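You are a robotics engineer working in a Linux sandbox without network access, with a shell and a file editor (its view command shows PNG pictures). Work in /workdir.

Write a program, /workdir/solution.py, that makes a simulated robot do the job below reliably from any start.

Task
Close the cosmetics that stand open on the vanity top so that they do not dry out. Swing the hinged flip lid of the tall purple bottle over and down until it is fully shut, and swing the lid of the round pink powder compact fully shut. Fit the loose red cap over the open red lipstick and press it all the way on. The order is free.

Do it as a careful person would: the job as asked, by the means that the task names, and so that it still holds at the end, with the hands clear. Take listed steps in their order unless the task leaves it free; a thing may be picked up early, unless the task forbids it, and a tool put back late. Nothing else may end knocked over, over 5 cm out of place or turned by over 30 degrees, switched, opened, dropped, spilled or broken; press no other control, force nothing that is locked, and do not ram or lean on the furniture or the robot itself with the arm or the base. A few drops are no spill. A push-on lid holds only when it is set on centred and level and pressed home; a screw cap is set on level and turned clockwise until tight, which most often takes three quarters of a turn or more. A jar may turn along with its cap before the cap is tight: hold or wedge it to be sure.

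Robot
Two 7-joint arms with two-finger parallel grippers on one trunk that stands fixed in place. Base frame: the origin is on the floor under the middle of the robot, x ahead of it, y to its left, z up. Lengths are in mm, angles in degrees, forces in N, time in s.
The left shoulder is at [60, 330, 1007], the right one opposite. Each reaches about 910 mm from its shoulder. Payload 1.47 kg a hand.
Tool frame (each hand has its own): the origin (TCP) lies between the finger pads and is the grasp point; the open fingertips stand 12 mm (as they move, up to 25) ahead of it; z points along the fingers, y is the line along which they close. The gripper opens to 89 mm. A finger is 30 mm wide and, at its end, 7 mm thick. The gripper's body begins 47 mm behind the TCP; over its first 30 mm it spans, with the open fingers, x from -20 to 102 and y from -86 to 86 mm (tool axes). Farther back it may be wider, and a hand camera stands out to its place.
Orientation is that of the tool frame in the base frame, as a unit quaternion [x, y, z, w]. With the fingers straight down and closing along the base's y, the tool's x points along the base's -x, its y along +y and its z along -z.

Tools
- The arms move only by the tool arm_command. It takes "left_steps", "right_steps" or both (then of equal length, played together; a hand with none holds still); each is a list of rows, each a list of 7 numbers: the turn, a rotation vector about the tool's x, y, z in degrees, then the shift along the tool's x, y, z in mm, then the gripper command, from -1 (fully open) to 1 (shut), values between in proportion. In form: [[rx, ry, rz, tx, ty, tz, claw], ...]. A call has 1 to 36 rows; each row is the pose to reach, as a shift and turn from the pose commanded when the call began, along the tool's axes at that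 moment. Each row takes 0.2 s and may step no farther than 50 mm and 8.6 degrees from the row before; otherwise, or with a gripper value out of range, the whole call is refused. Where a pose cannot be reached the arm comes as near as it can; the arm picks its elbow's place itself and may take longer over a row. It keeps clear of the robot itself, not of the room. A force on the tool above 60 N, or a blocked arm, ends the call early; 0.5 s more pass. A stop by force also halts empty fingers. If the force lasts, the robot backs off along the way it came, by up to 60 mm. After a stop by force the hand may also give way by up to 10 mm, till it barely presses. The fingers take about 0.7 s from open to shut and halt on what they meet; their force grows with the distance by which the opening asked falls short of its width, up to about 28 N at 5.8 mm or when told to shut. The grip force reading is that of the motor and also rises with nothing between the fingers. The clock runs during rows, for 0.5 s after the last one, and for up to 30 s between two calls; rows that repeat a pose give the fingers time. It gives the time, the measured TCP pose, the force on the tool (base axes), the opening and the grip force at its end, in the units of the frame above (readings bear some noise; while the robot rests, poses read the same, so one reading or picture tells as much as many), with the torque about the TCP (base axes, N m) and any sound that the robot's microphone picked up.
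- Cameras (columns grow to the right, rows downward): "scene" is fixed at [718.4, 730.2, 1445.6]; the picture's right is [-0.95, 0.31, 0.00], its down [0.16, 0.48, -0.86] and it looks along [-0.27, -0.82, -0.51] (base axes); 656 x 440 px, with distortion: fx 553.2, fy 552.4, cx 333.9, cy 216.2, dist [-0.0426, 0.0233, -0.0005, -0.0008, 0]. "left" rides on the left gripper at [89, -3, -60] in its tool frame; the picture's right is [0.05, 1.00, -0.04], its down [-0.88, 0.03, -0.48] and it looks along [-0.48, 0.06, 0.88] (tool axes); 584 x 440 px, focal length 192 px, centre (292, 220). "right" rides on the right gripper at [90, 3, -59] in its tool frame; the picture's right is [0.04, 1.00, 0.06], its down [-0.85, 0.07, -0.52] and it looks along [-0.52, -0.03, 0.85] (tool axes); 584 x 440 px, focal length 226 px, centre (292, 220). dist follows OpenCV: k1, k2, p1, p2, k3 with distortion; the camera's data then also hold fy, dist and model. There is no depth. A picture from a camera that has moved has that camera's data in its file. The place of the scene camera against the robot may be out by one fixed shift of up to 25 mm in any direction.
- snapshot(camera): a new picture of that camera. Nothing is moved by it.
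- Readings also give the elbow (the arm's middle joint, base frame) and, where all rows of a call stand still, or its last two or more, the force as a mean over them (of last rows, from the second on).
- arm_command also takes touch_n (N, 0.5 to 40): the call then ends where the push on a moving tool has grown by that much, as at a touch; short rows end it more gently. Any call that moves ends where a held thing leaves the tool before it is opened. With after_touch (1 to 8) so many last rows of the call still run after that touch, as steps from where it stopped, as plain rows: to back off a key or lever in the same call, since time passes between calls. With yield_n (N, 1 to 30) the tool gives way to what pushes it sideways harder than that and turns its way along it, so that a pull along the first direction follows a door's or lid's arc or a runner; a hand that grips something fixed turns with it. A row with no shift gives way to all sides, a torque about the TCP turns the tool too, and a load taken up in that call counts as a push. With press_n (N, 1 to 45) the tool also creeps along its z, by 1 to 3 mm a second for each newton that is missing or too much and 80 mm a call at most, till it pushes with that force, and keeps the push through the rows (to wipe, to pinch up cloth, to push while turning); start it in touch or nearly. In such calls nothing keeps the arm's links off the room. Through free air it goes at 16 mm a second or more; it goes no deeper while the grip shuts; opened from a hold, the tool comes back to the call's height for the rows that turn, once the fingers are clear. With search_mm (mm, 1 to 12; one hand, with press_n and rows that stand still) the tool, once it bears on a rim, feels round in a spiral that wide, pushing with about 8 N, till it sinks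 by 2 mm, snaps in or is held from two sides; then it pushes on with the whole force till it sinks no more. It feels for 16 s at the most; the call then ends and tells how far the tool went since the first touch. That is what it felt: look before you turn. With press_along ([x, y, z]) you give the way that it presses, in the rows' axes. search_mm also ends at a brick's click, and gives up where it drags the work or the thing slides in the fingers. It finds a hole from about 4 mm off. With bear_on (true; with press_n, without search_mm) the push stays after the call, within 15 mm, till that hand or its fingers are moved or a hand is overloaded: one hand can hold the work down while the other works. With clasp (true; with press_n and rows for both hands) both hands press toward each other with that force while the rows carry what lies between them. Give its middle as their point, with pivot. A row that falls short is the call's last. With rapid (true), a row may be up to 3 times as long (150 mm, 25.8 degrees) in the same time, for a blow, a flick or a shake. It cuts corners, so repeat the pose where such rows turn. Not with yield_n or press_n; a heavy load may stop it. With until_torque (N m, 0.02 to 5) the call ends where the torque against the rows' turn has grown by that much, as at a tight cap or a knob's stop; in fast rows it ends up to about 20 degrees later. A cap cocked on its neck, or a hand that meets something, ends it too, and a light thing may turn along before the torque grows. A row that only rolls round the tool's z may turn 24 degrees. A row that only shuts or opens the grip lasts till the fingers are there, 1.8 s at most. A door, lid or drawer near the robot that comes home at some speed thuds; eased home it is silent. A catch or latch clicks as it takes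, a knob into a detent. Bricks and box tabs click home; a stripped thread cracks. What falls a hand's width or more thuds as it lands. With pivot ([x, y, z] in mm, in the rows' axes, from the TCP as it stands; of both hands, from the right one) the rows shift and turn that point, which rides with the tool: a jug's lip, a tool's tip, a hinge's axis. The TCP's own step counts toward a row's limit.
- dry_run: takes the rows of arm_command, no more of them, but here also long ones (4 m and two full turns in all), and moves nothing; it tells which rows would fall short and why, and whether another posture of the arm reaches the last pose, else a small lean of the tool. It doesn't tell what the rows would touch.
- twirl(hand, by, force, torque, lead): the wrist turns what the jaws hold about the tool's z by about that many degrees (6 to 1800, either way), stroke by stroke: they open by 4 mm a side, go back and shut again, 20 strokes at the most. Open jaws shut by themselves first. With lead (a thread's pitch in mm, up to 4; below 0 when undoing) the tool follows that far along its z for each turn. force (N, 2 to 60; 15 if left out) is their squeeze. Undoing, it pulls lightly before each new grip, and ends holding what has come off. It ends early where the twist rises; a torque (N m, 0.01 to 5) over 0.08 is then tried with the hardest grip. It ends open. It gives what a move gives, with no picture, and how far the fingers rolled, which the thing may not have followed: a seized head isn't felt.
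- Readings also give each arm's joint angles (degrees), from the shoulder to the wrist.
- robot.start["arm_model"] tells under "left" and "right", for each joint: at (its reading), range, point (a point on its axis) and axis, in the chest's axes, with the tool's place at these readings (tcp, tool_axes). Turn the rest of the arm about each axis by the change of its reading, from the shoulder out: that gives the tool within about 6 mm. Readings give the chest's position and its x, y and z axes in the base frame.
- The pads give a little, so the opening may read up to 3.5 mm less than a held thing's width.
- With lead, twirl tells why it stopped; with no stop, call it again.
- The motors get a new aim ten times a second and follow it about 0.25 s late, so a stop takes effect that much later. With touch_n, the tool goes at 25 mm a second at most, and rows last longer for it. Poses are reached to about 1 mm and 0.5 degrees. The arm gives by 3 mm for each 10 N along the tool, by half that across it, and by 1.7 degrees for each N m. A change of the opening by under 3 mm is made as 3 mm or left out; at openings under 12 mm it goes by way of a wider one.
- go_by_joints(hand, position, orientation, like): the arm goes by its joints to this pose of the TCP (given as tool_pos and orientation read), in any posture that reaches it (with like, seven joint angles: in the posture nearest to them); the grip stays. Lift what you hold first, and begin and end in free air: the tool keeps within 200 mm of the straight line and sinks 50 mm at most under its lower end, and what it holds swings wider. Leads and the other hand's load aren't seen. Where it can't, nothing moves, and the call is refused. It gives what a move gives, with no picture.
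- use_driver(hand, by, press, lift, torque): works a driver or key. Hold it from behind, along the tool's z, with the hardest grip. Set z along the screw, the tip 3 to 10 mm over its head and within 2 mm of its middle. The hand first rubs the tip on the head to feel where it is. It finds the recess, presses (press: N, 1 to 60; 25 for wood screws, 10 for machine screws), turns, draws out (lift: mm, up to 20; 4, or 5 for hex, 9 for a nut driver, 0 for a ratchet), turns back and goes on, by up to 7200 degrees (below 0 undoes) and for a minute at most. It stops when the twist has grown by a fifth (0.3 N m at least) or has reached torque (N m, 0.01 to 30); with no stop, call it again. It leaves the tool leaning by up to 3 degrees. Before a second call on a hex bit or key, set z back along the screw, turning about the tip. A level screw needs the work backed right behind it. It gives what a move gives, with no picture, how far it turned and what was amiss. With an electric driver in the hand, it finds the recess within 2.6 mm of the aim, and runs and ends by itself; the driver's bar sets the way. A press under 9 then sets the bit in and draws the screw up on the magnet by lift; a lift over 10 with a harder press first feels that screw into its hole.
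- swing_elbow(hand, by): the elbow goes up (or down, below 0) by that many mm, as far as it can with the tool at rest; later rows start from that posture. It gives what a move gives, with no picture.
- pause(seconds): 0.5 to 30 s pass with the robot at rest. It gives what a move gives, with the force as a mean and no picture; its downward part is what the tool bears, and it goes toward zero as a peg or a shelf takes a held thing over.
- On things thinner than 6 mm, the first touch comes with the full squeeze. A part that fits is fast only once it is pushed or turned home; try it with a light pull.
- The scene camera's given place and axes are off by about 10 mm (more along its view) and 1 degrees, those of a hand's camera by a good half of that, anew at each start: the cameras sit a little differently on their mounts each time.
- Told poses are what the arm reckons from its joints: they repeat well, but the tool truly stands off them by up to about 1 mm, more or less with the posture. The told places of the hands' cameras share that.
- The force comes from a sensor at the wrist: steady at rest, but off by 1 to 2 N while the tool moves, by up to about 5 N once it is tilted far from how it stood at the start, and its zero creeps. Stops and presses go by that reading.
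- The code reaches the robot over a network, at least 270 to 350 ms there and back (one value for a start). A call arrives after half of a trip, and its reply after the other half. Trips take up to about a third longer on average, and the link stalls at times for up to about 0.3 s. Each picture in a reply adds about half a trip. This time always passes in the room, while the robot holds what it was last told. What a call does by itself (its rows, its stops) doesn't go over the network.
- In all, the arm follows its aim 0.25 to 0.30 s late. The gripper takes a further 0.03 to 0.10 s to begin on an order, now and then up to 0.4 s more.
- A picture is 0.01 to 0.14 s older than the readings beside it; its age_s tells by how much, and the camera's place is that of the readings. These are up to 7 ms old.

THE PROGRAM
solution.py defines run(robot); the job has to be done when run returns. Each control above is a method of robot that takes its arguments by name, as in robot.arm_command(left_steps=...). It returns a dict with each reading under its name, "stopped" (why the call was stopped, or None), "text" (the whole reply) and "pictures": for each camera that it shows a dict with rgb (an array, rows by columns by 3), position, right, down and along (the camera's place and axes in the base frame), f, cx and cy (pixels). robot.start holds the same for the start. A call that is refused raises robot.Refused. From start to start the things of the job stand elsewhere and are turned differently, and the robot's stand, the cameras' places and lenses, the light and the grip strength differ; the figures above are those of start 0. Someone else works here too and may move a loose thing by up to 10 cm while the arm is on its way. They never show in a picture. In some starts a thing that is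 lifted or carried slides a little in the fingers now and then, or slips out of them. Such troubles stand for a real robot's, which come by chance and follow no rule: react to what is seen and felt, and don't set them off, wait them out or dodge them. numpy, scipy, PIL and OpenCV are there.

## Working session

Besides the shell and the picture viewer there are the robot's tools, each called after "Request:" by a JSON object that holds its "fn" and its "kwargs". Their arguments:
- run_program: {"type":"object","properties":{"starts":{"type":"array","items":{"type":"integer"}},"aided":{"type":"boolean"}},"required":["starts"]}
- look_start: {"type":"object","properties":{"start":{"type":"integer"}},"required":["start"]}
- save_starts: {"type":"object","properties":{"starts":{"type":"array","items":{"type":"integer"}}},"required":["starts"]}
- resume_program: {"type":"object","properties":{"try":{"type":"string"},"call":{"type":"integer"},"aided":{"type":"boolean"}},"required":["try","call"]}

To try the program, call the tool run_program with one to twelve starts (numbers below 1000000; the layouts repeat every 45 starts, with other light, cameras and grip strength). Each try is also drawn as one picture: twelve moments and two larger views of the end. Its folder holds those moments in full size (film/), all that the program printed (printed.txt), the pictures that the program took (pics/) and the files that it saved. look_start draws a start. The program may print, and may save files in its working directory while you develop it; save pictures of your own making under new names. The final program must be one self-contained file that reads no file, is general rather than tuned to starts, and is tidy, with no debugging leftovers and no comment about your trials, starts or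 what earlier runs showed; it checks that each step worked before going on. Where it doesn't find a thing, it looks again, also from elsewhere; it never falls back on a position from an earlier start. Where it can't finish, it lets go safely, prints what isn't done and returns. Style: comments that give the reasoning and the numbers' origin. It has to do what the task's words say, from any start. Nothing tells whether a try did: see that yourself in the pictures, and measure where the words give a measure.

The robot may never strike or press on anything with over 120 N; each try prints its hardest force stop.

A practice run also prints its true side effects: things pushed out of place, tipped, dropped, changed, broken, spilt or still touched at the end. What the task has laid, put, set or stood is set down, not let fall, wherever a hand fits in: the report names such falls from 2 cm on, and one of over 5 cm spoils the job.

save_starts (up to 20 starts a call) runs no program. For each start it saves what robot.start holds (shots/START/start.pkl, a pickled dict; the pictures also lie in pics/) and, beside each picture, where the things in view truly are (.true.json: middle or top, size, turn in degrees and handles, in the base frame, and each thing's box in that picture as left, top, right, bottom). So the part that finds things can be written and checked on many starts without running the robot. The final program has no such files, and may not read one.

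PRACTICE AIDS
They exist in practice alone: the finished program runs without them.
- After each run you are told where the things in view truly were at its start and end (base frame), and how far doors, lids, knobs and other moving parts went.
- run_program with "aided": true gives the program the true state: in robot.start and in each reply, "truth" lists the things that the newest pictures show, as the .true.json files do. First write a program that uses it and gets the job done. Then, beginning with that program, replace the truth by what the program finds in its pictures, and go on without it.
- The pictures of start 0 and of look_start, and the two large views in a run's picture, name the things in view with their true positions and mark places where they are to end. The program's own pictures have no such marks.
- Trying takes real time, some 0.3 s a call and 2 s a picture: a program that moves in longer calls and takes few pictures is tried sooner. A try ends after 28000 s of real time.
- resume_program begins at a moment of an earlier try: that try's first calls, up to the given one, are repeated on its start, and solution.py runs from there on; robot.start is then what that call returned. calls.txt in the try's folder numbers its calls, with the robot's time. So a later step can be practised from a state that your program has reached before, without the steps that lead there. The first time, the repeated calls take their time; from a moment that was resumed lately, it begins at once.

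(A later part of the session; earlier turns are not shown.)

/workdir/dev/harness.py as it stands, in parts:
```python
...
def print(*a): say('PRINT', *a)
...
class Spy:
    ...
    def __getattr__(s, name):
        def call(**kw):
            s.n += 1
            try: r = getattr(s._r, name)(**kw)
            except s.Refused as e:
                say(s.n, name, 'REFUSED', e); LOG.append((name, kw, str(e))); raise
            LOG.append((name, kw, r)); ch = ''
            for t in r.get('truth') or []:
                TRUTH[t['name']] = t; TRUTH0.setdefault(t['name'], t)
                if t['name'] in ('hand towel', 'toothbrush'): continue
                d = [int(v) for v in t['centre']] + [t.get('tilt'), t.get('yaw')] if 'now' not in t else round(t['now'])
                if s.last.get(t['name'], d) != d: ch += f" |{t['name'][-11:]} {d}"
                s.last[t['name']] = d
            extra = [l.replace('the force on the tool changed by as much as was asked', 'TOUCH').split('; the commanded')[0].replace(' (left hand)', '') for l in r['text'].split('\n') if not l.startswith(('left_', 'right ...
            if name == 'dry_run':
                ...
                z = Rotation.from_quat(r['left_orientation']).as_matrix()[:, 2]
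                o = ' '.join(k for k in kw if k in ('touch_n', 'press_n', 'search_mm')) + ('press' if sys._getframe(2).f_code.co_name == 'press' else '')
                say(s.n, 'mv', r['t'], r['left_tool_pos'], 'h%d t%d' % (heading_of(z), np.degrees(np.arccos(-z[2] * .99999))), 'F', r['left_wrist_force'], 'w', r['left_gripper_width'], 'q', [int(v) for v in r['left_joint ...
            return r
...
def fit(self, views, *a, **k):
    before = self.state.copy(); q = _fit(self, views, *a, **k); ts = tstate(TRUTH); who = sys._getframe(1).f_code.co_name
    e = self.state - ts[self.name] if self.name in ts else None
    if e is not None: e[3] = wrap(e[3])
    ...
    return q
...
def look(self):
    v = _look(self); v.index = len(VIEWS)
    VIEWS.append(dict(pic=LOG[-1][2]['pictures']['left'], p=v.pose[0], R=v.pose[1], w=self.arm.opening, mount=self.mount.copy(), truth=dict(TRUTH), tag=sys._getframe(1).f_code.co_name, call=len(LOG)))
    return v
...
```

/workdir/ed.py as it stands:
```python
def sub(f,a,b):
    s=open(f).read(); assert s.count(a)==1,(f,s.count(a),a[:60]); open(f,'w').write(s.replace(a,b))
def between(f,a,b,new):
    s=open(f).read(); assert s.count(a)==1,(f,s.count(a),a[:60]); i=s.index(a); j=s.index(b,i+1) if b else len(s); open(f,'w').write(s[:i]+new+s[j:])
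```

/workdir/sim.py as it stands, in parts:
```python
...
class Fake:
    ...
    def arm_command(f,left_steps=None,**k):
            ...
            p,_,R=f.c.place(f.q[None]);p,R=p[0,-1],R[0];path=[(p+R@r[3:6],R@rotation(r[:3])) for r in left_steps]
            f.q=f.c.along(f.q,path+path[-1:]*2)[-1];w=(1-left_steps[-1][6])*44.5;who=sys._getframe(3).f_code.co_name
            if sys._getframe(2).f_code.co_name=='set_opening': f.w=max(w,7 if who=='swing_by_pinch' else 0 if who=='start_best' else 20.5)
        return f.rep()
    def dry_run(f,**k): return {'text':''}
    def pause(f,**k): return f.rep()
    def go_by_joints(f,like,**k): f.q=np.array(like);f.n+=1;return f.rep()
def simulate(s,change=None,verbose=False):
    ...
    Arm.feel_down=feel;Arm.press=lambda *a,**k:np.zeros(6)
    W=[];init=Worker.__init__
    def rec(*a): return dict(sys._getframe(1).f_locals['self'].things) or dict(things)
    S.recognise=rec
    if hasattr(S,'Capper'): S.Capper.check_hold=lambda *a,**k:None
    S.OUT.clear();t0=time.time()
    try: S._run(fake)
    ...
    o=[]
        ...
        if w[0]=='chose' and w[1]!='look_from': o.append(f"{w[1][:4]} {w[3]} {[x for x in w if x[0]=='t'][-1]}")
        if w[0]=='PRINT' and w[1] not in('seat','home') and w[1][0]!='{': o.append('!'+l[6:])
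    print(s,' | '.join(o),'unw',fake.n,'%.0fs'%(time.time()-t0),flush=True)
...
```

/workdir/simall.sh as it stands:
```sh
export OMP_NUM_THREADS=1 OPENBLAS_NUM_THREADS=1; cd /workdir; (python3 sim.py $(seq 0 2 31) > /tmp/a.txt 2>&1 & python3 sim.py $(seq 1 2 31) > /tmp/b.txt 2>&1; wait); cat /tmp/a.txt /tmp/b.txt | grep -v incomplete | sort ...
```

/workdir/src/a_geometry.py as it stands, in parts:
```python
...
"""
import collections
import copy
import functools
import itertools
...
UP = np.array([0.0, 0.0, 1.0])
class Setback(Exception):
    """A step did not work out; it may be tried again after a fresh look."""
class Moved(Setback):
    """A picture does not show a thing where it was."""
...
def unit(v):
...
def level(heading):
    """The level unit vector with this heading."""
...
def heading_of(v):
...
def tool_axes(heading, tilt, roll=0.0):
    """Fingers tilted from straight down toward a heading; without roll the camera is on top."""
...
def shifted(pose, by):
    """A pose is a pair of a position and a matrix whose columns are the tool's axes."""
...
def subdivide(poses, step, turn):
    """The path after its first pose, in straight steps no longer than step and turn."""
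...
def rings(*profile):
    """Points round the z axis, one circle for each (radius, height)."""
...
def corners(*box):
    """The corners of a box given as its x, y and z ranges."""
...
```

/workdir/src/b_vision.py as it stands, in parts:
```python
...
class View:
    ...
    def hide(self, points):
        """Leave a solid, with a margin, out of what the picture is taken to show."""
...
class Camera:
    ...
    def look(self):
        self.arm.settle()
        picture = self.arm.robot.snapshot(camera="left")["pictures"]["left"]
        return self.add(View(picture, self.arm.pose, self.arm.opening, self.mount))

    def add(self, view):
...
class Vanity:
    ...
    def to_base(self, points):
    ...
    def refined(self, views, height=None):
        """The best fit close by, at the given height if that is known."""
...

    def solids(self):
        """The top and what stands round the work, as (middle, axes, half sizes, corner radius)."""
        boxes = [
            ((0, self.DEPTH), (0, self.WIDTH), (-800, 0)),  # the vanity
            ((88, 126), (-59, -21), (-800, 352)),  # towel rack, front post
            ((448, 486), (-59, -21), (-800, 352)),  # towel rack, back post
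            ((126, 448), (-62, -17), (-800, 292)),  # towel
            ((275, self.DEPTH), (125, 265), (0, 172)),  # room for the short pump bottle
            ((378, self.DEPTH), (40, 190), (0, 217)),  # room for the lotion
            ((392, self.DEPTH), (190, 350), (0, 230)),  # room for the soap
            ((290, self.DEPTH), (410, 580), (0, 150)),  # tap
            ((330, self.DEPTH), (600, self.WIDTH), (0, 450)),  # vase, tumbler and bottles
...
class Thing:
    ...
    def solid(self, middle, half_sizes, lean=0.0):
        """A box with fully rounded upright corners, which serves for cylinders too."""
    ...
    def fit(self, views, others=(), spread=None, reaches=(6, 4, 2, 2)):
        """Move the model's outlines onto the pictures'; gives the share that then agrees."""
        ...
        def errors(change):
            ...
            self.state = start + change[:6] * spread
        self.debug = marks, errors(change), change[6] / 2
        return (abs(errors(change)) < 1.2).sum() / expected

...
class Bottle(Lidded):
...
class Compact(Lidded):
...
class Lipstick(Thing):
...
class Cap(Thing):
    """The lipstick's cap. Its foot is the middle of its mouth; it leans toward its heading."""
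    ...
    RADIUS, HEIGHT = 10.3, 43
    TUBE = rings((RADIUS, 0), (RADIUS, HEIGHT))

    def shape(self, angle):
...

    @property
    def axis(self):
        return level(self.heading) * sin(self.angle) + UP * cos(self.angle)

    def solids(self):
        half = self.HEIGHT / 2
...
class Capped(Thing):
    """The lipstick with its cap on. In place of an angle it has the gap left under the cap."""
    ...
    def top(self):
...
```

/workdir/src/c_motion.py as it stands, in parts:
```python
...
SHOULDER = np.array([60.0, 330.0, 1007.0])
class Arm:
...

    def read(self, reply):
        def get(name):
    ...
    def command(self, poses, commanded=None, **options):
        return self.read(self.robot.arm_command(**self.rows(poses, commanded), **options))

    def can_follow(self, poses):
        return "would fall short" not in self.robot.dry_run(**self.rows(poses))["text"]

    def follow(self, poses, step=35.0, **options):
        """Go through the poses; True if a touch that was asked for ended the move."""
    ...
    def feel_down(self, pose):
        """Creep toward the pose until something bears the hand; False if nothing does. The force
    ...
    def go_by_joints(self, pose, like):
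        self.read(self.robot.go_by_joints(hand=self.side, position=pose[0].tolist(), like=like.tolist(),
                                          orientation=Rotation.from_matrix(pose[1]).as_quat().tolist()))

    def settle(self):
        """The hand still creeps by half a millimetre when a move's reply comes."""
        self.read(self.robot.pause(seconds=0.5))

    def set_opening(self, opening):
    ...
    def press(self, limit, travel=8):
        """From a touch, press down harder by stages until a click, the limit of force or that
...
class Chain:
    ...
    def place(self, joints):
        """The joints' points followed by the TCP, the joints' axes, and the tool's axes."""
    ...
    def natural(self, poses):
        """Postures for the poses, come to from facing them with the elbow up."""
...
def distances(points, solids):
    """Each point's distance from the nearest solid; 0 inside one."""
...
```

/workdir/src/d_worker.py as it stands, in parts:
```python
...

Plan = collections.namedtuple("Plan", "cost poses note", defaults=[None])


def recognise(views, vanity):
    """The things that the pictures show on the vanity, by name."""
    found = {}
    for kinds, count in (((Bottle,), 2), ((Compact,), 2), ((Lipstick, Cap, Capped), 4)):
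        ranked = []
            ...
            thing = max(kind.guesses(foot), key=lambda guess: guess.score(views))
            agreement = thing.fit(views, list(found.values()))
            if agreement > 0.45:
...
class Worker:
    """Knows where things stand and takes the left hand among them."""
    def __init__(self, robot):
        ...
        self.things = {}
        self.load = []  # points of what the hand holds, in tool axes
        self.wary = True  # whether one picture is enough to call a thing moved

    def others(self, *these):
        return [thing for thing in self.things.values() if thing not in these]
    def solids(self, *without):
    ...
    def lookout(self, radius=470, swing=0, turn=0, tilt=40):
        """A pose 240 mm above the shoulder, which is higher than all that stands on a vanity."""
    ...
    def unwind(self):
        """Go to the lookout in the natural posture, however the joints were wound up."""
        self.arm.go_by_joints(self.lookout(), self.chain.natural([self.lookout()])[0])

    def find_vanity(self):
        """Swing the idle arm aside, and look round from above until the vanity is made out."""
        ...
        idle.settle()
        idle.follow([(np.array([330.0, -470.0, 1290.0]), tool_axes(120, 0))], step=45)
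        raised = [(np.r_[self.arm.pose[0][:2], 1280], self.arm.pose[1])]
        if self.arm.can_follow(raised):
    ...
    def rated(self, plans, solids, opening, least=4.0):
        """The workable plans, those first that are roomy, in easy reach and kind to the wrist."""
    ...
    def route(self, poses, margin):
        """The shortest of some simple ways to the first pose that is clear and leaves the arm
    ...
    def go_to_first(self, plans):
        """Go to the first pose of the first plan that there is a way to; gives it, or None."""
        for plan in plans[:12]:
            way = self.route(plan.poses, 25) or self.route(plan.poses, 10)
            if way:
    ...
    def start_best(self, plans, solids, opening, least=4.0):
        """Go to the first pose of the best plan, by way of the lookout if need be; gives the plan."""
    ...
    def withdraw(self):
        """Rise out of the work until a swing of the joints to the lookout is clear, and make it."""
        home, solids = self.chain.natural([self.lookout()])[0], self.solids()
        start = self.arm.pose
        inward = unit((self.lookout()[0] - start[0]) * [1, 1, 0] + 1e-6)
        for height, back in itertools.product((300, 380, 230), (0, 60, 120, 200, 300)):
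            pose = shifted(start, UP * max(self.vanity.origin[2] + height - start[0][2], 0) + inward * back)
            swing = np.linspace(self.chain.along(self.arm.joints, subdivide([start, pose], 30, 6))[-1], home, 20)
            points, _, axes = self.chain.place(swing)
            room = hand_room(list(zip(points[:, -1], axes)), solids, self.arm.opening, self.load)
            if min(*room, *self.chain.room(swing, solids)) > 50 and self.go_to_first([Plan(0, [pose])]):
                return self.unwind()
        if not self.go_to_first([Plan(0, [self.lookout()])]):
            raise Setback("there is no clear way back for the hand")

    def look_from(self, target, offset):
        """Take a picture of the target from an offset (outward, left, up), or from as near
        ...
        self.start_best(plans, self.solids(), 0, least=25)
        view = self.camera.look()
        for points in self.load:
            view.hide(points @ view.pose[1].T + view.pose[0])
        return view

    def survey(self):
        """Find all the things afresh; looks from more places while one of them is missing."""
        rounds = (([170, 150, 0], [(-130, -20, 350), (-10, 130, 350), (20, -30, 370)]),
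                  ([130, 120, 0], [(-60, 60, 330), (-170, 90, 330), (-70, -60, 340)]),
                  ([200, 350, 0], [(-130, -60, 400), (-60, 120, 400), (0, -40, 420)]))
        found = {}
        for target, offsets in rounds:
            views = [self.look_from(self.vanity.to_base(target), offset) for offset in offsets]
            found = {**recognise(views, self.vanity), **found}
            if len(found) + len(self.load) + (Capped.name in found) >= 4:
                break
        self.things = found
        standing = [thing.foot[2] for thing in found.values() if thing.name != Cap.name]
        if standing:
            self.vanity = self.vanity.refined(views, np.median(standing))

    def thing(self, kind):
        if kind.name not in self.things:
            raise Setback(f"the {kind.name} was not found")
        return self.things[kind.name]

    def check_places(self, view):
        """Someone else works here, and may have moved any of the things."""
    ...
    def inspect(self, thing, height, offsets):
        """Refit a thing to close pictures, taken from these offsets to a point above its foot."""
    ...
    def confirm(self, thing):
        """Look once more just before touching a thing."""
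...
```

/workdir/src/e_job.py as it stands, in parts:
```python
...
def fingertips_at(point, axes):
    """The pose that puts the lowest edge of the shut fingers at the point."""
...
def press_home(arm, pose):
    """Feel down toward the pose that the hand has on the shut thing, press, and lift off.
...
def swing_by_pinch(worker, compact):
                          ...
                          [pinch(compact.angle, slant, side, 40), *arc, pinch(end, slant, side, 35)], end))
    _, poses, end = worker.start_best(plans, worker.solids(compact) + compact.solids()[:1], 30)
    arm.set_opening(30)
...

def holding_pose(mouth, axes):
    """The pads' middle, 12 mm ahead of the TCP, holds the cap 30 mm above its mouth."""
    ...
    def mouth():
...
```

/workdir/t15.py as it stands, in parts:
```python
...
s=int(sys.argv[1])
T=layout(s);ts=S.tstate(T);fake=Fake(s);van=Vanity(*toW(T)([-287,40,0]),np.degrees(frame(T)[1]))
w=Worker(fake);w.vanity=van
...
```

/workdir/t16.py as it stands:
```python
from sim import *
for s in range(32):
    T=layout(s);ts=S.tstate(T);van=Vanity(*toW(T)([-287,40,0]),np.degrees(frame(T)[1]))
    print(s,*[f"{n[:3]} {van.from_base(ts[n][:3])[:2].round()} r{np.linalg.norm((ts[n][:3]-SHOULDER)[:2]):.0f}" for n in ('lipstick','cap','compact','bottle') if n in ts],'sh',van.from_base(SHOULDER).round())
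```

```bash
cd /workdir && cp -r src src_old2
python3 - <<'E'
from ed import *
V='src/b_vision.py';M='src/c_motion.py';W='src/d_worker.py';J='src/e_job.py';G='src/a_geometry.py'
between(V,"            ((88, 126), (-59, -21)","            ((290, self.DEPTH), (410, 580)","""            ((88, 126), (-64, -26), (-800, 352)),  # towel rack, front post
            ((448, 486), (-64, -26), (-800, 352)),  # towel rack, back post
            ((126, 448), (-69, -22), (-800, 292)),  # towel
            ((275, self.DEPTH), (120, 260), (0, 172)),  # room for the short pump bottle
            ((378, self.DEPTH), (35, 185), (0, 217)),  # room for the lotion
            ((392, self.DEPTH), (185, 345), (0, 230)),  # room for the soap
""")
sub(V,"        self.debug = marks, errors(change), change[6] / 2\n","")
sub(V,"""    TUBE = rings((RADIUS, 0), (RADIUS, HEIGHT))
""","""    SPREAD = np.array([10, 10, 2, 15, 1, 0.5])
    TUBE = rings((RADIUS, 0), (RADIUS, HEIGHT))
""")
sub(V,"""    def solids(self):
        half = self.HEIGHT / 2
        return [self.solid(self.foot + self.axis * half, (self.RADIUS, self.RADIUS, half), self.angle)]
""","""    def solids(self):
        half = self.HEIGHT / 2
        return [self.solid(self.foot + self.axis * half, (self.RADIUS, self.RADIUS, half), self.angle)]

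    @classmethod
    def guesses(cls, foot):
        \"\"\"It stands on its mouth or, after a fall, lies on its side.\"\"\"
        return [cls(foot)] + [cls(foot + UP * cls.RADIUS - level(heading) * along, heading, 90)
                              for heading in range(0, 180, 15) for along in (12, 21.5, 31)]
""")
sub(V,"""        picture = self.arm.robot.snapshot(camera="left")["pictures"]["left"]""","""        picture = self.arm.call("snapshot", camera="left")["pictures"]["left"]""")
sub(G,"import collections\n","import collections\nimport contextlib\n")
sub(M,"""    def read(self, reply):""","""    def call(self, control, **arguments):
        try:
            return getattr(self.robot, control)(**arguments)
        except self.robot.Refused as refusal:
            raise Setback(f"{control} was refused: {refusal}") from refusal

    def read(self, reply):""")
sub(M,"self.robot.arm_command(**self.rows","self.call(\"arm_command\", **self.rows")
sub(M,"self.robot.dry_run(**self.rows","self.call(\"dry_run\", **self.rows")
sub(M,"""        self.read(self.robot.go_by_joints(hand=self.side, position=pose[0].tolist(), like=like.tolist(),
                                          orientation=""","""        self.read(self.call("go_by_joints", hand=self.side, position=pose[0].tolist(), like=like.tolist(),
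                            orientation=""")
sub(M,"self.robot.pause(seconds=0.5)","self.call(\"pause\", seconds=0.5)")

sub(W,'''Plan = collections.namedtuple("Plan", "cost poses note", defaults=[None])''','''# One way to do a step: the hand's poses for it, and those that the arm must be able to go on to.
Plan = collections.namedtuple("Plan", "cost poses note sequel", defaults=[None, []])''')
sub(W,"""        self.load = []  # points of what the hand holds, in tool axes
""","""        self.hold = None  # how the cap sits in the fingers while they have it
""")
sub(W,"""    def others(self, *these):""","""    @property
    def load(self):
        return [self.hold.points] if self.hold else []

    def others(self, *these):""")
sub(W,"""        \"\"\"Go to the lookout in the natural posture, however the joints were wound up.\"\"\"
        self.arm.go_by_joints(self.lookout(), self.chain.natural([self.lookout()])[0])
""","""        \"\"\"Go to the lookout in the natural posture, however the joints were wound up; True if done.\"\"\"
        try:
            self.arm.go_by_joints(self.lookout(), self.chain.natural([self.lookout()])[0])
        except Setback:
            return False
        return True
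""")
sub(W,"""        idle.follow([(np.array([330.0, -470.0, 1290.0]), tool_axes(120, 0))], step=45)
""","""        with contextlib.suppress(Setback):  # part of the way may be enough
            idle.follow([(np.array([330.0, -470.0, 1290.0]), tool_axes(120, 0))], step=45)
""")
sub(W,"""            way = self.route(plan.poses, 25) or self.route(plan.poses, 10)""","""            way = self.route(plan.poses + plan.sequel, 25) or self.route(plan.poses + plan.sequel, 10)""")
sub(W,"""            swing = np.linspace(self.chain.along(self.arm.joints, subdivide([start, pose], 30, 6))[-1], home, 20)
""","""            risen = self.chain.along(self.arm.joints, subdivide([self.arm.pose, pose], 30, 6))[-1]
            swing = np.linspace(risen, home, 20)
""")
sub(W,"""            if min(*room, *self.chain.room(swing, solids)) > 50 and self.go_to_first([Plan(0, [pose])]):
                return self.unwind()
        if not self.go_to_first([Plan(0, [self.lookout()])]):
            raise Setback("there is no clear way back for the hand")
""","""            clear = min(*room, *self.chain.room(swing, solids)) > 50
            if clear and self.go_to_first([Plan(0, [pose])]) and self.unwind():
                return
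        if not self.go_to_first([Plan(0, [self.lookout()])]):
            raise Setback("there is no clear way back for the hand")
        self.unwind()

    def look(self):
        view = self.camera.look()
        if self.hold:
            self.hold.latest = copy.copy(view)
            view.hide(self.hold.points @ view.pose[1].T + view.pose[0])
        return view
""")
sub(W,"""        view = self.camera.look()
        for points in self.load:
            view.hide(points @ view.pose[1].T + view.pose[0])
        return view
""","""        return self.look()
""")
sub(W,"""        view = self.camera.look()
        self.check_places(view)""","""        view = self.look()
        self.check_places(view)""")
between(W,"    def survey(self):","    def thing(self","""    def survey(self):
        \"\"\"Find all the things afresh, from more places while one is missing; True if any has moved.\"\"\"
        rounds = (([170, 150, 0], [(-130, -20, 350), (-10, 130, 350), (20, -30, 370)]),
                  ([130, 120, 0], [(-60, 60, 330), (-170, 90, 330), (-70, -60, 340)]),
                  ([200, 350, 0], [(-130, -60, 400), (-60, 120, 400), (0, -40, 420)]))
        found = {}
        for target, offsets in rounds:
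            views = [self.look_from(self.vanity.to_base(target), offset) for offset in offsets]
            found = recognise(views, self.vanity, found)
            if len(found) + len(self.load) + (Capped.name in found) >= 4:
                break
        standing = [thing.foot[2] for thing in found.values() if thing.name != Cap.name]
        if standing:
            self.vanity = self.vanity.refined(views, np.median(standing))
        before, self.things = self.things, found
        same = {name for name in found.keys() & before.keys() if np.linalg.norm(found[name].foot - before[name].foot) < 6}
        if Compact.name in found and Compact.name in before and abs(found[Compact.name].angle) < 12:
            found[Compact.name].state[3] = before[Compact.name].heading  # with its lid down it looks alike all round
        return not same == found.keys() == before.keys()

""")
sub(W,'''def recognise(views, vanity):
    """The things that the pictures show on the vanity, by name."""
    found = {}
''','''def recognise(views, vanity, known):
    """The things that the pictures show on the vanity, by name, with those already known."""
    found = dict(known)
''')
sub(W,"agreement = thing.fit(views, list(found.values()))","agreement = thing.fit(views, found.values())")

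between(J,"def holding_pose(mouth, axes):",None,'''AROUND_CAP = 36  # an opening that leaves 8 mm on each side of the cap
CLEAR_OF_TIP = Lipstick.HEIGHT + 14


class Hold:
    """How the cap sits in the fingers, by the tilt at which it is upright and its mouth's place."""

    def __init__(self, tilt, mouth=None):
        self.tilt, upright = tilt, tool_axes(0, tilt)
        # As a rule the pads' middle, 12 mm ahead of the TCP, is 30 mm above the mouth.
        self.mouth = UP * 12 - UP @ upright * 30 if mouth is None else mouth
        self.points = Cap.TUBE @ upright + self.mouth
        self.first = self.latest = None  # pictures of it

    def pose(self, mouth, heading):
        """The hand's pose that has the cap upright with its mouth at a place."""
        axes = tool_axes(heading, self.tilt)
        return mouth - axes @ self.mouth, axes

    def slide(self):
        """How far the mouth has gone sideways, and the cap has tipped, since it was taken.
        One picture places it only roughly, but the error is the same in both."""
        states = []
        for view in map(copy.copy, (self.first, self.latest)):
            position, axes = self.pose(np.zeros(3), 0)
            turn = axes @ view.pose[1].T
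            view.origin, view.axes = position + turn @ (view.origin - view.pose[0]), turn @ view.axes
            cap = Cap(np.zeros(3))
            cap.fit([view], spread=[3, 1, 3, 0, 5, 0], reaches=(16, 8, 4, 2, 2))
            states.append(cap.state)
        return states[1] - states[0]


def grip(worker, cap, hold):
    """Shut the fingers on the cap and lift it."""
    arm = worker.arm
    arm.set_opening(0)
    if abs(arm.opening - 2 * Cap.RADIUS) < 4:
        worker.hold = hold
        hold.first = worker.camera.look()
        del worker.things[cap.name]
    else:
        arm.set_opening(AROUND_CAP)
    arm.follow([shifted(arm.pose, UP * 45)], step=12)
    check_grip(worker)


def check_grip(worker):
    """The fingers are told to shut, so they do as soon as the cap is gone."""
    if worker.arm.opening < 2 * Cap.RADIUS - 4:
        worker.hold = None
    if not worker.hold:
        raise Setback("the cap is not in the fingers")


def let_go(worker, thing):
    worker.arm.set_opening(AROUND_CAP)
    worker.hold, worker.things[thing.name] = None, thing
    worker.arm.follow([shifted(worker.arm.pose, UP * 50)], step=12)


def mouth_of(worker):
    return worker.arm.pose[0] + worker.arm.pose[1] @ worker.hold.mouth


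def put_down(worker):
    """Stand the cap on the nearest free spot that is well in from the top's edges."""
    arm, hold, near = worker.arm, worker.hold, mouth_of(worker)
    spots = worker.vanity.to_base(corners(range(70, 231, 20), range(80, 261, 20), [0]))
    room = np.minimum(distances(spots, worker.solids()[1:]), 70)
    costs = np.linalg.norm((spots - near)[:, :2], axis=1) / 100 + (70 - room) / 10
    heading = heading_of(arm.pose[1][:, 1]) + 90
    plans = [Plan(costs[k] + abs(turn) / 60, [hold.pose(spots[k] + UP * h, heading + turn) for h in (45, 8)])
             for k in np.argsort(costs)[:8] for turn in range(-180, 180, 20)]
    poses = worker.start_best(plans, worker.solids(), AROUND_CAP).poses
    check_grip(worker)
    landed = arm.feel_down(shifted(poses[-1], -UP * 16))
    check_grip(worker)
    if not landed:
        raise Setback("the cap found no footing")
    let_go(worker, Cap(mouth_of(worker)))


def stand_up(worker, cap):
    """Take a lying cap from above, give it a quarter turn, mouth down, and stand it on the top."""
    arm = worker.arm
    views = worker.inspect(cap, 0, [(-20, 80, 150), (-80, -30, 150)])
    middle, ahead = cap.foot + cap.axis * Cap.HEIGHT / 2, heading_of(cap.foot - SHOULDER)
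    for side in (-1, 1):
        views.append(worker.look_from(middle, side * level(cap.heading - ahead) * 130 + UP * 130))
    raise Setback("lying cap")


def take_cap(worker, cap, lipstick):
    """Pick the cap up with a tilt that also fits in over the lipstick; gives the plans for that."""
    views = worker.inspect(cap, 20, [(-20, 80, 150), (-80, -30, 150)])
    ahead, turns = heading_of(lipstick.foot - SHOULDER), range(-104, 105, 8)
    holds, fittings, picks = [Hold(tilt) for tilt in range(10, 71, 5)], [], []
    for hold, turn in itertools.product(holds, turns):
        # From 50 mm short of the lipstick the camera sees it past the cap.
        offsets = UP * CLEAR_OF_TIP - level(ahead + turn) * 50, UP * CLEAR_OF_TIP, UP * Lipstick.SEAT
        fittings.append(Plan(0, [hold.pose(lipstick.foot + o, ahead + turn) for o in offsets], (hold, turn)))
    fittings = worker.rated(fittings, worker.solids(cap, lipstick), AROUND_CAP)
    if not fittings:
        raise Setback("the hand does not fit in over the lipstick")
    for hold, best in {plan.note[0]: plan for plan in reversed(fittings)}.items():
        picks += [Plan(best.cost + abs(turn - best.note[1]) / 60,
                       [hold.pose(cap.foot + UP * height, ahead + turn) for height in (45, 0, 20, 45)], hold, best.poses)
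                  for turn in turns]
    _, poses, hold, _ = worker.start_best(picks, worker.solids(cap), AROUND_CAP)
    worker.arm.set_opening(AROUND_CAP)
    planned = cap.foot
    cap.fit(views + [worker.confirm(cap)], worker.others(cap), [5, 5, 2, 0, 0, 0])
    worker.arm.follow([shifted(poses[1], cap.foot - planned)], step=10)
    grip(worker, cap, hold)
    return [plan._replace(cost=0) for plan in fittings if plan.note[0] is hold]


def lower_over_sleeve(worker, foot, axes):
    """Lower the cap onto its seat. It clears the lipstick itself by 1.5 mm but the sleeve by
    only 0.3 mm, so it may land on the sleeve's rim; the torque then tells on which side."""
    arm, aim = worker.arm, foot.copy()

    def at(height):
        return aim + UP * height - axes @ worker.hold.mouth, axes

    for height in (Lipstick.HEIGHT + 8, Lipstick.HEIGHT + 2, Lipstick.HEIGHT - 6):
        if arm.follow([at(height)], step=3, touch_n=3):
            raise Setback("the cap met the lipstick's tip")
        check_grip(worker)
    for _ in range(10):
        # Short hops from above take up the joints' slack, which is 2 mm after a reversal.
        for height in (Lipstick.RIM + 7.5, Lipstick.RIM + 4.5):
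            arm.follow([at(height)], step=3)
        touched = arm.feel_down(at(Lipstick.SEAT - 7))
        check_grip(worker)
        if not touched:
            raise Moved("the lipstick is not under the cap")
        landing = mouth_of(worker)
        if landing[2] - foot[2] < Lipstick.RIM - 5:
            return
        load = arm.press(14, travel=3)  # enough to ease it over the rim's rounded edge
        if landing[2] - mouth_of(worker)[2] > 3:
            aim[:2] = landing[:2]
            arm.feel_down(at(Lipstick.SEAT - 7))
            return
        twist = load[3:] - np.cross(mouth_of(worker) - arm.pose[0], load[:3])
        print("peck", landing - foot, np.cross(UP, twist) / load[2], load[:3])
        aim[:2] = (landing + 0.7 * unit(np.cross(UP, twist)))[:2]
        arm.follow([shifted(arm.pose, UP * 10)], step=5)
    raise Setback("the cap did not go over the sleeve")


def fit_cap(worker, lipstick, plans):
    """Carry the cap over, put it on and press it for as long as the fingers' friction allows."""
    arm = worker.arm
    poses = worker.start_best(plans, worker.solids(lipstick), AROUND_CAP).poses
    check_grip(worker)
    worker.confirm(lipstick)
    print("slide", worker.hold.slide())
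    arm.follow(poses[1:2], step=10)
    arm.clicked = False
    try:
        lower_over_sleeve(worker, lipstick.foot, poses[1][1])
    except Setback:
        arm.follow([shifted(arm.pose, UP * (poses[1][0] - arm.pose[0]))], step=5)
        raise
    print("seat", mouth_of(worker) - lipstick.foot, arm.clicked)
    load = arm.press(49, travel=5)
    print("home", mouth_of(worker) - lipstick.foot, arm.clicked, load[:3])
    del worker.things[lipstick.name]
    let_go(worker, Capped(lipstick.foot))
    return arm.clicked


def press_cap(worker, capped):
    """Press a cap that sits loosely on its seat from above, with the shut fingers."""
    ahead = heading_of(capped.foot - SHOULDER)
    plans = [Plan(0, [fingertips_at(capped.top + UP * height, tool_axes(ahead + turn, tilt)) for height in (30, 10, 0)])
             for turn, tilt in itertools.product(range(-80, 81, 8), range(20, 71, 10))]
    poses = worker.start_best(plans, worker.solids(capped), 0).poses
    worker.confirm(capped)
    worker.arm.clicked = False
    worker.arm.follow(poses[1:2], step=5)
    if not press_home(worker.arm, poses[2]):
        raise Setback("the cap did not snap on")


def close_lipstick(worker):
    close_by = [(-80, -30, 150), (-20, 80, 150)]
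    if Capped.name in worker.things:
        capped = worker.thing(Capped)
        worker.inspect(capped, 40, close_by)
        if capped.gap < 8:
            return press_cap(worker, capped)
        # It is perched on the sleeve's rim, from where it can be picked as from the top.
        del worker.things[capped.name]
        worker.things.update({Lipstick.name: Lipstick(capped.foot), Cap.name: Cap(capped.top - UP * Cap.HEIGHT)})
    lipstick = worker.thing(Lipstick)
    if worker.thing(Cap).angle > 45:
        stand_up(worker, worker.thing(Cap))
    worker.inspect(lipstick, 30, close_by)
    if not fit_cap(worker, lipstick, take_cap(worker, worker.thing(Cap), lipstick)):
        raise Setback("the fingers slid before the cap snapped on")


# ---------------------------------------------------------------- the job

# The compact goes first, since its raised lid is in the way of the rest.
STEPS = {Compact.name: close_compact, Bottle.name: close_bottle, Lipstick.name: close_lipstick}
TRIES = 6


def looks_open(thing):
    """Seen from afar, a lid's angle is good to about 3 degrees."""
    return isinstance(thing, Lipstick) or thing.angle > 9


def run(robot):
    worker = Worker(robot)
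    closed, tries, alarm = set(), collections.Counter(), False
    for _ in range(TRIES * len(STEPS)):
        try:
            if not worker.vanity:
                worker.find_vanity()
            if worker.hold and not alarm:
                put_down(worker)
            worker.withdraw()
            # If a fresh look finds all as it was, the alarm was false and mustn't bar the step again.
            worker.wary = worker.survey() or not alarm
            if worker.hold:
                put_down(worker)
            closed -= {name for name, thing in worker.things.items() if looks_open(thing)}
            todo = [name for name in STEPS if name not in closed and tries[name] < TRIES]
            if not todo:
                break
            for name in sorted(todo, key=lambda name: tries[name] // 2):  # a stubborn one lets the others by
                tries[name] += 1
                STEPS[name](worker)
                closed.add(name)
                worker.wary, alarm = True, False
                worker.withdraw()
        except Setback as setback:
            print(f"Setback: {setback}.")
            alarm = isinstance(setback, Moved)
    with contextlib.suppress(Setback):
        if worker.hold:
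            put_down(worker)
    with contextlib.suppress(Setback):
        if worker.vanity:
            worker.withdraw()
    for name in STEPS:
        print(f"The {name} is closed." if name in closed else f"Not done: the {name} is not surely closed.")
''')
sub(J,"_, poses, end = worker.start_best(plans, worker.solids(compact)","_, poses, end, _ = worker.start_best(plans, worker.solids(compact)")
sub(W,"""        home, solids = self.chain.natural([self.lookout()])[0], self.solids()
        start = self.arm.pose
""","""        home, solids = self.chain.natural([self.lookout()])[0], self.solids()
        if abs(self.arm.joints - home).max() < 5:
            return
        start = self.arm.pose
""")
for f in ('sim.py','t13.py','t15.py','t16.py'):
    s=open(f).read().replace('[-287,40,0]','[-287,45,0]');open(f,'w').write(s)
sub('sim.py',"who=sys._getframe(3).f_code.co_name","who=sys._getframe(4).f_code.co_name")
sub('sim.py',"if sys._getframe(2).f_code.co_name=='set_opening'","if sys._getframe(3).f_code.co_name=='set_opening'")
sub('sim.py',"    if hasattr(S,'Capper'): S.Capper.check_hold=lambda *a,**k:None\n","")
sub('sim.py',"w[1] not in('seat','home')","w[1] not in('seat','home','slide','The')")
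sub('dev/harness.py',"sys._getframe(2).f_code.co_name == 'press'","sys._getframe(3).f_code.co_name == 'press'")
sub('dev/harness.py',"tag=sys._getframe(1).f_code.co_name","tag=sys._getframe(2).f_code.co_name")
sub('dev/harness.py',"if self.name in ts else None","if self.name in ts and who != 'slide' else None")
E
sh build.sh harness && time sh simall.sh
```

```text
0 swin 1.3 t10 | push 1.0 t15 | push 2.0 t35 | take 5.0 t25 | fit_ 2.2 t25 | !CRASH AttributeError: 'NoneType' object has no attribute 'pose' unw 4 2s
1 swin 1.3 t14 | push 1.0 t15 | push 1.4 t45 | take 3.0 t10 | fit_ 1.0 t10 | !CRASH AttributeError: 'NoneType' object has no attribute 'pose' unw 4 2s
2 swin 2.5 t40 | push 1.0 t15 | push 2.3 t45 | take 6.2 t50 | fit_ 2.2 t50 | !CRASH AttributeError: 'NoneType' object has no attribute 'pose' unw 4 3s
3 swin 1.1 t18 | push 1.0 t15 | push 2.7 t65 | take 4.2 t20 | fit_ 1.9 t20 | !CRASH AttributeError: 'NoneType' object has no attribute 'pose' unw 4 2s
4 swin 1.6 t23 | push 1.1 t25 | push 1.3 t45 | take 3.0 t10 | fit_ 1.1 t10 | !CRASH AttributeError: 'NoneType' object has no attribute 'pose' unw 4 2s
5 swin 2.8 t26 | push 1.0 t15 | push 3.7 t45 | take 2.9 t10 | fit_ 1.0 t10 | !CRASH AttributeError: 'NoneType' object has no attribute 'pose' unw 4 2s
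6 swin 1.6 t24 | push 1.0 t15 | push 1.9 t35 | take 4.7 t15 | fit_ 2.1 t15 | !CRASH AttributeError: 'NoneType' object has no attribute 'pose' unw 4 2s
7 swin 1.5 t23 | push 1.1 t15 | push 4.6 t25 | take 11.5 t60 | fit_ 6.8 t60 | !CRASH AttributeError: 'NoneType' object has no attribute 'pose' unw 4 2s
8 swin 1.3 t10 | push 1.5 t15 | push 1.5 t15 | take 3.3 t10 | fit_ 1.0 t10 | !CRASH AttributeError: 'NoneType' object has no attribute 'pose' unw 4 2s
9 swin 4.8 t60 | push 1.0 t15 | push 2.5 t65 | take 3.2 t15 | fit_ 1.1 t15 | !CRASH AttributeError: 'NoneType' object has no attribute 'pose' unw 4 2s
11 swin 1.8 t25 | push 1.2 t15 | push 1.4 t15 | take 4.5 t20 | fit_ 2.0 t20 | !CRASH AttributeError: 'NoneType' object has no attribute 'pose' unw 4 2s
12 swin 5.8 t50 | push 2.0 t55 | push 1.0 t15 | take 8.7 t70 | fit_ 4.0 t70 | !CRASH AttributeError: 'NoneType' object has no attribute 'pose' unw 4 3s
13 swin 1.1 t3 | push 1.0 t15 | push 3.3 t55 | take 5.1 t40 | fit_ 1.7 t40 | !CRASH AttributeError: 'NoneType' object has no attribute 'pose' unw 4 2s
20 swin 2.1 t30 | push 1.0 t15 | push 3.9 t55 | take 4.8 t20 | fit_ 2.4 t20 | !CRASH AttributeError: 'NoneType' object has no attribute 'pose' unw 4 2s
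26 swin 2.9 t33 | push 1.1 t25 | push 1.7 t55 | take 8.1 t50 | fit_ 3.7 t50 | !CRASH AttributeError: 'NoneType' object has no attribute 'pose' unw 4 2s
31 swin 3.3 t42 | push 1.2 t15 | push 1.8 t45 | take 3.1 t10 | fit_ 1.1 t10 | !CRASH AttributeError: 'NoneType' object has no attribute 'pose' unw 4 3s
real	0m19.238s
user	0m37.442s
sys	0m0.194s
```

```bash
cd /workdir && python3 - <<'E'
from ed import *
sub('sim.py',"    W=[];init=Worker.__init__\n","    Hold.slide=lambda h:np.zeros(6)\n")
E
sh simall.sh | cut -c1-150 | grep '!'
```

```text
(no output)
```

Request:
{"fn": "run_program", "kwargs": {"starts": [26,0,2,12,9,5], "aided": true}}

```text
start 26: the program ran to its end; ended at 268 s after 183 calls; force stops 1, the hardest at 62 N; side effects: none; picture: runs/014_start26/film.png
truly, at the start (base frame, mm): body mist flip lid middle [767.0, 21.0, 1014.0], turned to 130.0 degrees (shut 0.0, open 150.0); compact lid middle [672.0, 45.0, 870.0], turned to 104.8 degrees (shut 0.0, open 120.0); lipstick middle [740.0, -169.0, 859.0], turned 67.0 degrees; lipstick cap middle [582.0, -56.0, 848.0], turned -179.0 degrees
truly, at the end (base frame, mm): body mist flip lid middle [774.0, -9.0, 1007.0], turned to -0.0 degrees (shut 0.0, open 150.0); compact lid middle [633.0, 19.0, 840.0], turned to -0.0 degrees (shut 0.0, open 120.0); lipstick middle [741.0, -168.0, 859.0], turned 66.0 degrees
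truly, parts that move: body mist flip lid turns from 0 (shut) to 150 (open) degrees: 130 at the start, -0 to 130 on the way, -0 at the end; compact lid turns from 0 (shut) to 120 (open) degrees: 104.8 at the start, -0 to 105.2 on the way, -0 at the end; face wash pump slides from 0 (shut) to 14 (open) mm: -0 at the start, -0 to -0 on the way, -0 at the end; hand soap pump slides from 0 (shut) to 14 (open) mm: -0 at the start, -0 to -0 on the way, -0 at the end; far vanity top drawer slides from 0 (shut) to 379 (open) mm: 0 at the start, 0 to 0 on the way, 0 at the end; sink faucet lever turns from 0 (shut) to 30 (open) degrees: -0 at the start, -0 to -0 on the way, -0 at the end; daily lotion pump slides from 0 (shut) to 14 (open) mm: -0 at the start, -0 to -0 on the way, -0 at the end; sink drain rod slides from 0 (shut) to 16 (open) mm: -0 at the start, -0 to -0 on the way, -0 at the end
slide [ 2.1  0.   1.1  0.  -2.9  0. ]
peck [ 0.4 -0.4 46. ] [-1.7  4.7  0. ] [-2.   1.1 12.4]
seat [ 1.3 -0.2 29.5] False
home [ 0.9  0.2 28.3] True [ 0.5 -1.3 20.5]
The compact is closed.
The bottle is closed.
The lipstick is closed.

start 0: the program ran to its end; ended at 248 s after 171 calls; force stops 0; side effects: none; picture: runs/014_start0/film.png
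truly, at the start (base frame, mm): body mist flip lid middle [733.0, 208.0, 1006.0], turned to 137.9 degrees (shut 0.0, open 150.0); compact lid middle [549.0, 237.0, 864.0], turned to 100.0 degrees (shut 0.0, open 120.0); lipstick middle [678.0, 158.0, 852.0], turned -60.0 degrees
truly, at the end (base frame, mm): body mist flip lid middle [757.0, 186.0, 1001.0], turned to -0.0 degrees (shut 0.0, open 150.0); compact lid middle [540.0, 192.0, 833.0], turned to -0.0 degrees (shut 0.0, open 120.0); lipstick middle [676.0, 158.0, 852.0], turned -61.0 degrees; face wash pump middle [813.0, 146.0, 977.0], slid to -0.0 (shut 0.0, open 14.0); lipstick cap middle [676.0, 158.0, 869.0], turned -115.0 degrees; powder compact middle [540.0, 192.0, 824.0], turned -9.0 degrees; body mist bottle middle [756.0, 186.0, 908.0], turned 48.0 degrees
truly, parts that move: body mist flip lid turns from 0 (shut) to 150 (open) degrees: 137.9 at the start, -0 to 137.9 on the way, -0 at the end; compact lid turns from 0 (shut) to 120 (open) degrees: 100 at the start, -0 to 100.1 on the way, -0 at the end; face wash pump slides from 0 (shut) to 14 (open) mm: -0 at the start, -0 to -0 on the way, -0 at the end; hand soap pump slides from 0 (shut) to 14 (open) mm: -0 at the start, -0 to -0 on the way, -0 at the end; sink faucet lever turns from 0 (shut) to 30 (open) degrees: -0 at the start, -0 to -0 on the way, -0 at the end; daily lotion pump slides from 0 (shut) to 14 (open) mm: -0 at the start, -0 to -0 on the way, -0 at the end; far vanity top drawer slides from 0 (shut) to 379 (open) mm: 0 at the start, 0 to 0 on the way, 0 at the end; sink drain rod slides from 0 (shut) to 16 (open) mm: -0 at the start, -0 to -0 on the way, -0 at the end
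slide [-0.  -0.2 -0.1 -0.   0.3 -0. ]
seat [ 0.  -0.1 28.7] False
home [-0.6  0.6 27.5] True [-1.1  0.8 20.1]
The compact is closed.
The bottle is closed.
The lipstick is closed.

start 2: the program ran to its end; ended at 632 s after 409 calls; force stops 0; side effects: none; picture: runs/014_start2/film.png
truly, at the start (base frame, mm): body mist flip lid middle [803.0, 94.0, 1017.0], turned to 130.0 degrees (shut 0.0, open 150.0); compact lid middle [539.0, 171.0, 873.0], turned to 92.1 degrees (shut 0.0, open 120.0); lipstick middle [625.0, -17.0, 861.0], turned -159.0 degrees; lipstick cap middle [522.0, 5.0, 850.0], turned -178.0 degrees; powder compact middle [562.0, 138.0, 833.0], turned 35.0 degrees
truly, at the end (base frame, mm): body mist flip lid middle [786.0, 68.0, 1010.0], turned to -0.0 degrees (shut 0.0, open 150.0); compact lid middle [560.0, 138.0, 842.0], turned to -0.0 degrees (shut 0.0, open 120.0); lipstick middle [626.0, -17.0, 861.0], turned -159.0 degrees; lipstick cap middle [626.0, -17.0, 879.0], turned -178.0 degrees; powder compact middle [560.0, 138.0, 833.0], turned 34.0 degrees; face wash pump middle [839.0, 123.0, 987.0], slid to -0.0 (shut 0.0, open 14.0); hand towel middle [773.0, -80.0, 971.0], its own corners [[886.0, -48.0, 815.0], [642.0, -80.0, 839.0], [667.0, -109.0, 818.0], [909.0, -80.0, 851.0]], 11% lying open
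truly, parts that move: body mist flip lid turns from 0 (shut) to 150 (open) degrees: 130 at the start, -0 to 130 on the way, -0 at the end; compact lid turns from 0 (shut) to 120 (open) degrees: 92.1 at the start, -0 to 93.3 on the way, -0 at the end; face wash pump slides from 0 (shut) to 14 (open) mm: -0 at the start, -0 to -0 on the way, -0 at the end; hand soap pump slides from 0 (shut) to 14 (open) mm: -0 at the start, -0 to -0 on the way, -0 at the end; daily lotion pump slides from 0 (shut) to 14 (open) mm: -0 at the start, -0 to -0 on the way, -0 at the end; far vanity top drawer slides from 0 (shut) to 379 (open) mm: 0 at the start, 0 to 0 on the way, 0 at the end; sink faucet lever turns from 0 (shut) to 30 (open) degrees: -0 at the start, -0 to -0 on the way, -0 at the end; sink stopper slides from 0 (shut) to 16 (open) mm: 0 at the start, 0 to 0 on the way, 0 at the end
slide [ 0.1 -0.1  0.   0.   0.2  0. ]
seat [ 0.8  0.1 27.9] False
home [ 1.1 -0.1 26.6] True [ 1.2 -3.5 34.4]
Setback: the bottle's lid did not catch.
Setback: the bottle's lid did not catch.
Setback: the bottle's lid did not catch.
Setback: the bottle's lid did not catch.
Setback: the bottle's lid did not catch.
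The compact is closed.
Not done: the bottle is not surely closed.
The lipstick is closed.

start 12: the program ran to its end; ended at 240 s after 164 calls; force stops 0; side effects: none; picture: runs/014_start12/film.png
truly, at the start (base frame, mm): body mist flip lid middle [475.0, 526.0, 1013.0], turned to 125.1 degrees (shut 0.0, open 150.0); compact lid middle [344.0, 478.0, 868.0], turned to 92.4 degrees (shut 0.0, open 120.0); lipstick middle [538.0, 390.0, 856.0], turned 12.0 degrees; body mist bottle middle [495.0, 505.0, 912.0], turned 43.0 degrees; powder compact middle [384.0, 481.0, 828.0], turned 94.0 degrees; lipstick cap middle [430.0, 357.0, 845.0], turned -118.0 degrees; face wash pump middle [621.0, 636.0, 982.0], slid to -0.0 (shut 0.0, open 14.0); hand towel middle [680.0, 415.0, 966.0], its own corners [[754.0, 508.0, 810.0], [574.0, 339.0, 834.0], [611.0, 330.0, 813.0], [790.0, 495.0, 846.0]], 11% lying open; daily lotion pump middle [690.0, 599.0, 1026.0], slid to -0.0 (shut 0.0, open 14.0)
truly, at the end (base frame, mm): body mist flip lid middle [495.0, 504.0, 1005.0], turned to -0.0 degrees (shut 0.0, open 150.0); compact lid middle [385.0, 481.0, 837.0], turned to -0.0 degrees (shut 0.0, open 120.0); lipstick middle [541.0, 391.0, 856.0], turned 11.0 degrees; daily lotion pump middle [690.0, 599.0, 1026.0], slid to -0.0 (shut 0.0, open 14.0); face wash pump middle [621.0, 636.0, 982.0], slid to -0.0 (shut 0.0, open 14.0); hand soap pump middle [667.0, 738.0, 1039.0], slid to -0.0 (shut 0.0, open 14.0); body mist bottle middle [495.0, 505.0, 912.0], turned 43.0 degrees; hand towel middle [680.0, 415.0, 966.0], its own corners [[754.0, 508.0, 810.0], [574.0, 339.0, 834.0], [611.0, 330.0, 813.0], [790.0, 495.0, 846.0]], 11%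 lying open; lipstick cap middle [541.0, 391.0, 874.0], turned -174.0 degrees; face wash pump bottle middle [629.0, 639.0, 887.0], turned -68.0 degrees; daily lotion pump bottle middle [698.0, 596.0, 909.0], turned -112.0 degrees; powder compact middle [385.0, 481.0, 828.0], turned 94.0 degrees; hand soap pump bottle middle [675.0, 736.0, 916.0], turned -105.0 degrees
truly, parts that move: body mist flip lid turns from 0 (shut) to 150 (open) degrees: 125.1 at the start, -0 to 125.1 on the way, -0 at the end; compact lid turns from 0 (shut) to 120 (open) degrees: 92.4 at the start, -0 to 92.8 on the way, -0 at the end; face wash pump slides from 0 (shut) to 14 (open) mm: -0 at the start, -0 to -0 on the way, -0 at the end; daily lotion pump slides from 0 (shut) to 14 (open) mm: -0 at the start, -0 to -0 on the way, -0 at the end; hand soap pump slides from 0 (shut) to 14 (open) mm: -0 at the start, -0 to -0 on the way, -0 at the end; sink faucet lever turns from 0 (shut) to 30 (open) degrees: -0 at the start, -0 to -0 on the way, -0 at the end; sink drain rod slides from 0 (shut) to 16 (open) mm: -0 at the start, -0 to -0 on the way, -0 at the end; far vanity top drawer slides from 0 (shut) to 379 (open) mm: 0 at the start, 0 to 0 on the way, 0 at the end
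slide [ 0.3 -0.5 -0.1 -0.   0.3  0. ]
seat [ 0.7  0.3 30.2] False
home [ 0.6  0.6 18. ] True [ 2.2 -0.8 23.9]
The compact is closed.
The bottle is closed.
The lipstick is closed.

start 9: the program ran to its end; ended at 290 s after 204 calls; force stops 0; side effects: none; picture: runs/014_start9/film.png
truly, at the start (base frame, mm): body mist flip lid middle [800.0, -25.0, 1013.0], turned to 121.9 degrees (shut 0.0, open 150.0); compact lid middle [570.0, 98.0, 867.0], turned to 96.5 degrees (shut 0.0, open 120.0); lipstick middle [669.0, -62.0, 855.0], turned -23.0 degrees; lipstick cap middle [537.0, 24.0, 844.0], turned 144.0 degrees; hand towel middle [750.0, -184.0, 965.0], its own corners [[867.0, -169.0, 809.0], [620.0, -165.0, 833.0], [641.0, -197.0, 812.0], [884.0, -203.0, 845.0]], 11% lying open
truly, at the end (base frame, mm): body mist flip lid middle [777.0, -44.0, 1004.0], turned to -0.0 degrees (shut 0.0, open 150.0); compact lid middle [602.0, 69.0, 836.0], turned to -0.0 degrees (shut 0.0, open 120.0); lipstick middle [670.0, -63.0, 855.0], turned -22.0 degrees; powder compact middle [602.0, 69.0, 827.0], turned 48.0 degrees
truly, parts that move: body mist flip lid turns from 0 (shut) to 150 (open) degrees: 121.9 at the start, -0 to 121.9 on the way, -0 at the end; compact lid turns from 0 (shut) to 120 (open) degrees: 96.5 at the start, -0 to 96.9 on the way, -0 at the end; face wash pump slides from 0 (shut) to 14 (open) mm: -0 at the start, -0 to -0 on the way, -0 at the end; far vanity top drawer slides from 0 (shut) to 379 (open) mm: 0 at the start, 0 to 0 on the way, 0 at the end; hand soap pump slides from 0 (shut) to 14 (open) mm: -0 at the start, -0 to -0 on the way, -0 at the end; daily lotion pump slides from 0 (shut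) to 14 (open) mm: -0 at the start, -0 to -0 on the way, -0 at the end; sink faucet lever turns from 0 (shut) to 30 (open) degrees: -0 at the start, -0 to -0 on the way, -0 at the end; sink drain rod slides from 0 (shut) to 16 (open) mm: -0 at the start, -0 to -0 on the way, -0 at the end
slide [-0.1  0.2  0.4  0.  -0.8  0. ]
seat [ 0.3 -0.1 28.6] False
home [-0.4  0.3 18.1] False [ 0.4 -1.3 12.1]
Setback: the fingers slid before the cap snapped on.
The compact is closed.
The bottle is closed.
The lipstick is closed.

start 5: the program ran to its end; ended at 260 s after 187 calls; force stops 0; side effects: none; picture: runs/014_start5/film.png
truly, at the start (base frame, mm): body mist flip lid middle [785.0, 65.0, 1008.0], turned to 137.7 degrees (shut 0.0, open 150.0); compact lid middle [599.0, 212.0, 865.0], turned to 107.3 degrees (shut 0.0, open 120.0); lipstick middle [583.0, 46.0, 854.0], turned -16.0 degrees
truly, at the end (base frame, mm): body mist flip lid middle [766.0, 38.0, 1003.0], turned to -0.0 degrees (shut 0.0, open 150.0); compact lid middle [623.0, 170.0, 836.0], turned to -0.0 degrees (shut 0.0, open 120.0); lipstick middle [583.0, 46.0, 854.0], turned -16.0 degrees; lipstick cap middle [583.0, 46.0, 872.0], turned 141.0 degrees
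truly, parts that move: body mist flip lid turns from 0 (shut) to 150 (open) degrees: 137.7 at the start, -0 to 137.7 on the way, -0 at the end; compact lid turns from 0 (shut) to 120 (open) degrees: 107.3 at the start, -0 to 107.6 on the way, -0 at the end; face wash pump slides from 0 (shut) to 14 (open) mm: -0 at the start, -0 to -0 on the way, -0 at the end; daily lotion pump slides from 0 (shut) to 14 (open) mm: -0 at the start, -0 to -0 on the way, -0 at the end; sink faucet lever turns from 0 (shut) to 30 (open) degrees: -0 at the start, -0 to -0 on the way, -0 at the end; sink drain rod slides from 0 (shut) to 16 (open) mm: -0 at the start, -0 to -0 on the way, -0 at the end; far vanity top drawer slides from 0 (shut) to 379 (open) mm: 0 at the start, 0 to 0 on the way, 0 at the end; sink stopper slides from 0 (shut) to 16 (open) mm: 0 at the start, 0 to 0 on the way, 0 at the end
slide [ 0.4  0.4 -0.1  0.  -0.4  0. ]
seat [-0.3 -0.8 29.3] False
home [-0.5  0.2 28.2] True [ 1.6  2.9 36.1]
The compact is closed.
The bottle is closed.
The lipstick is closed.
```

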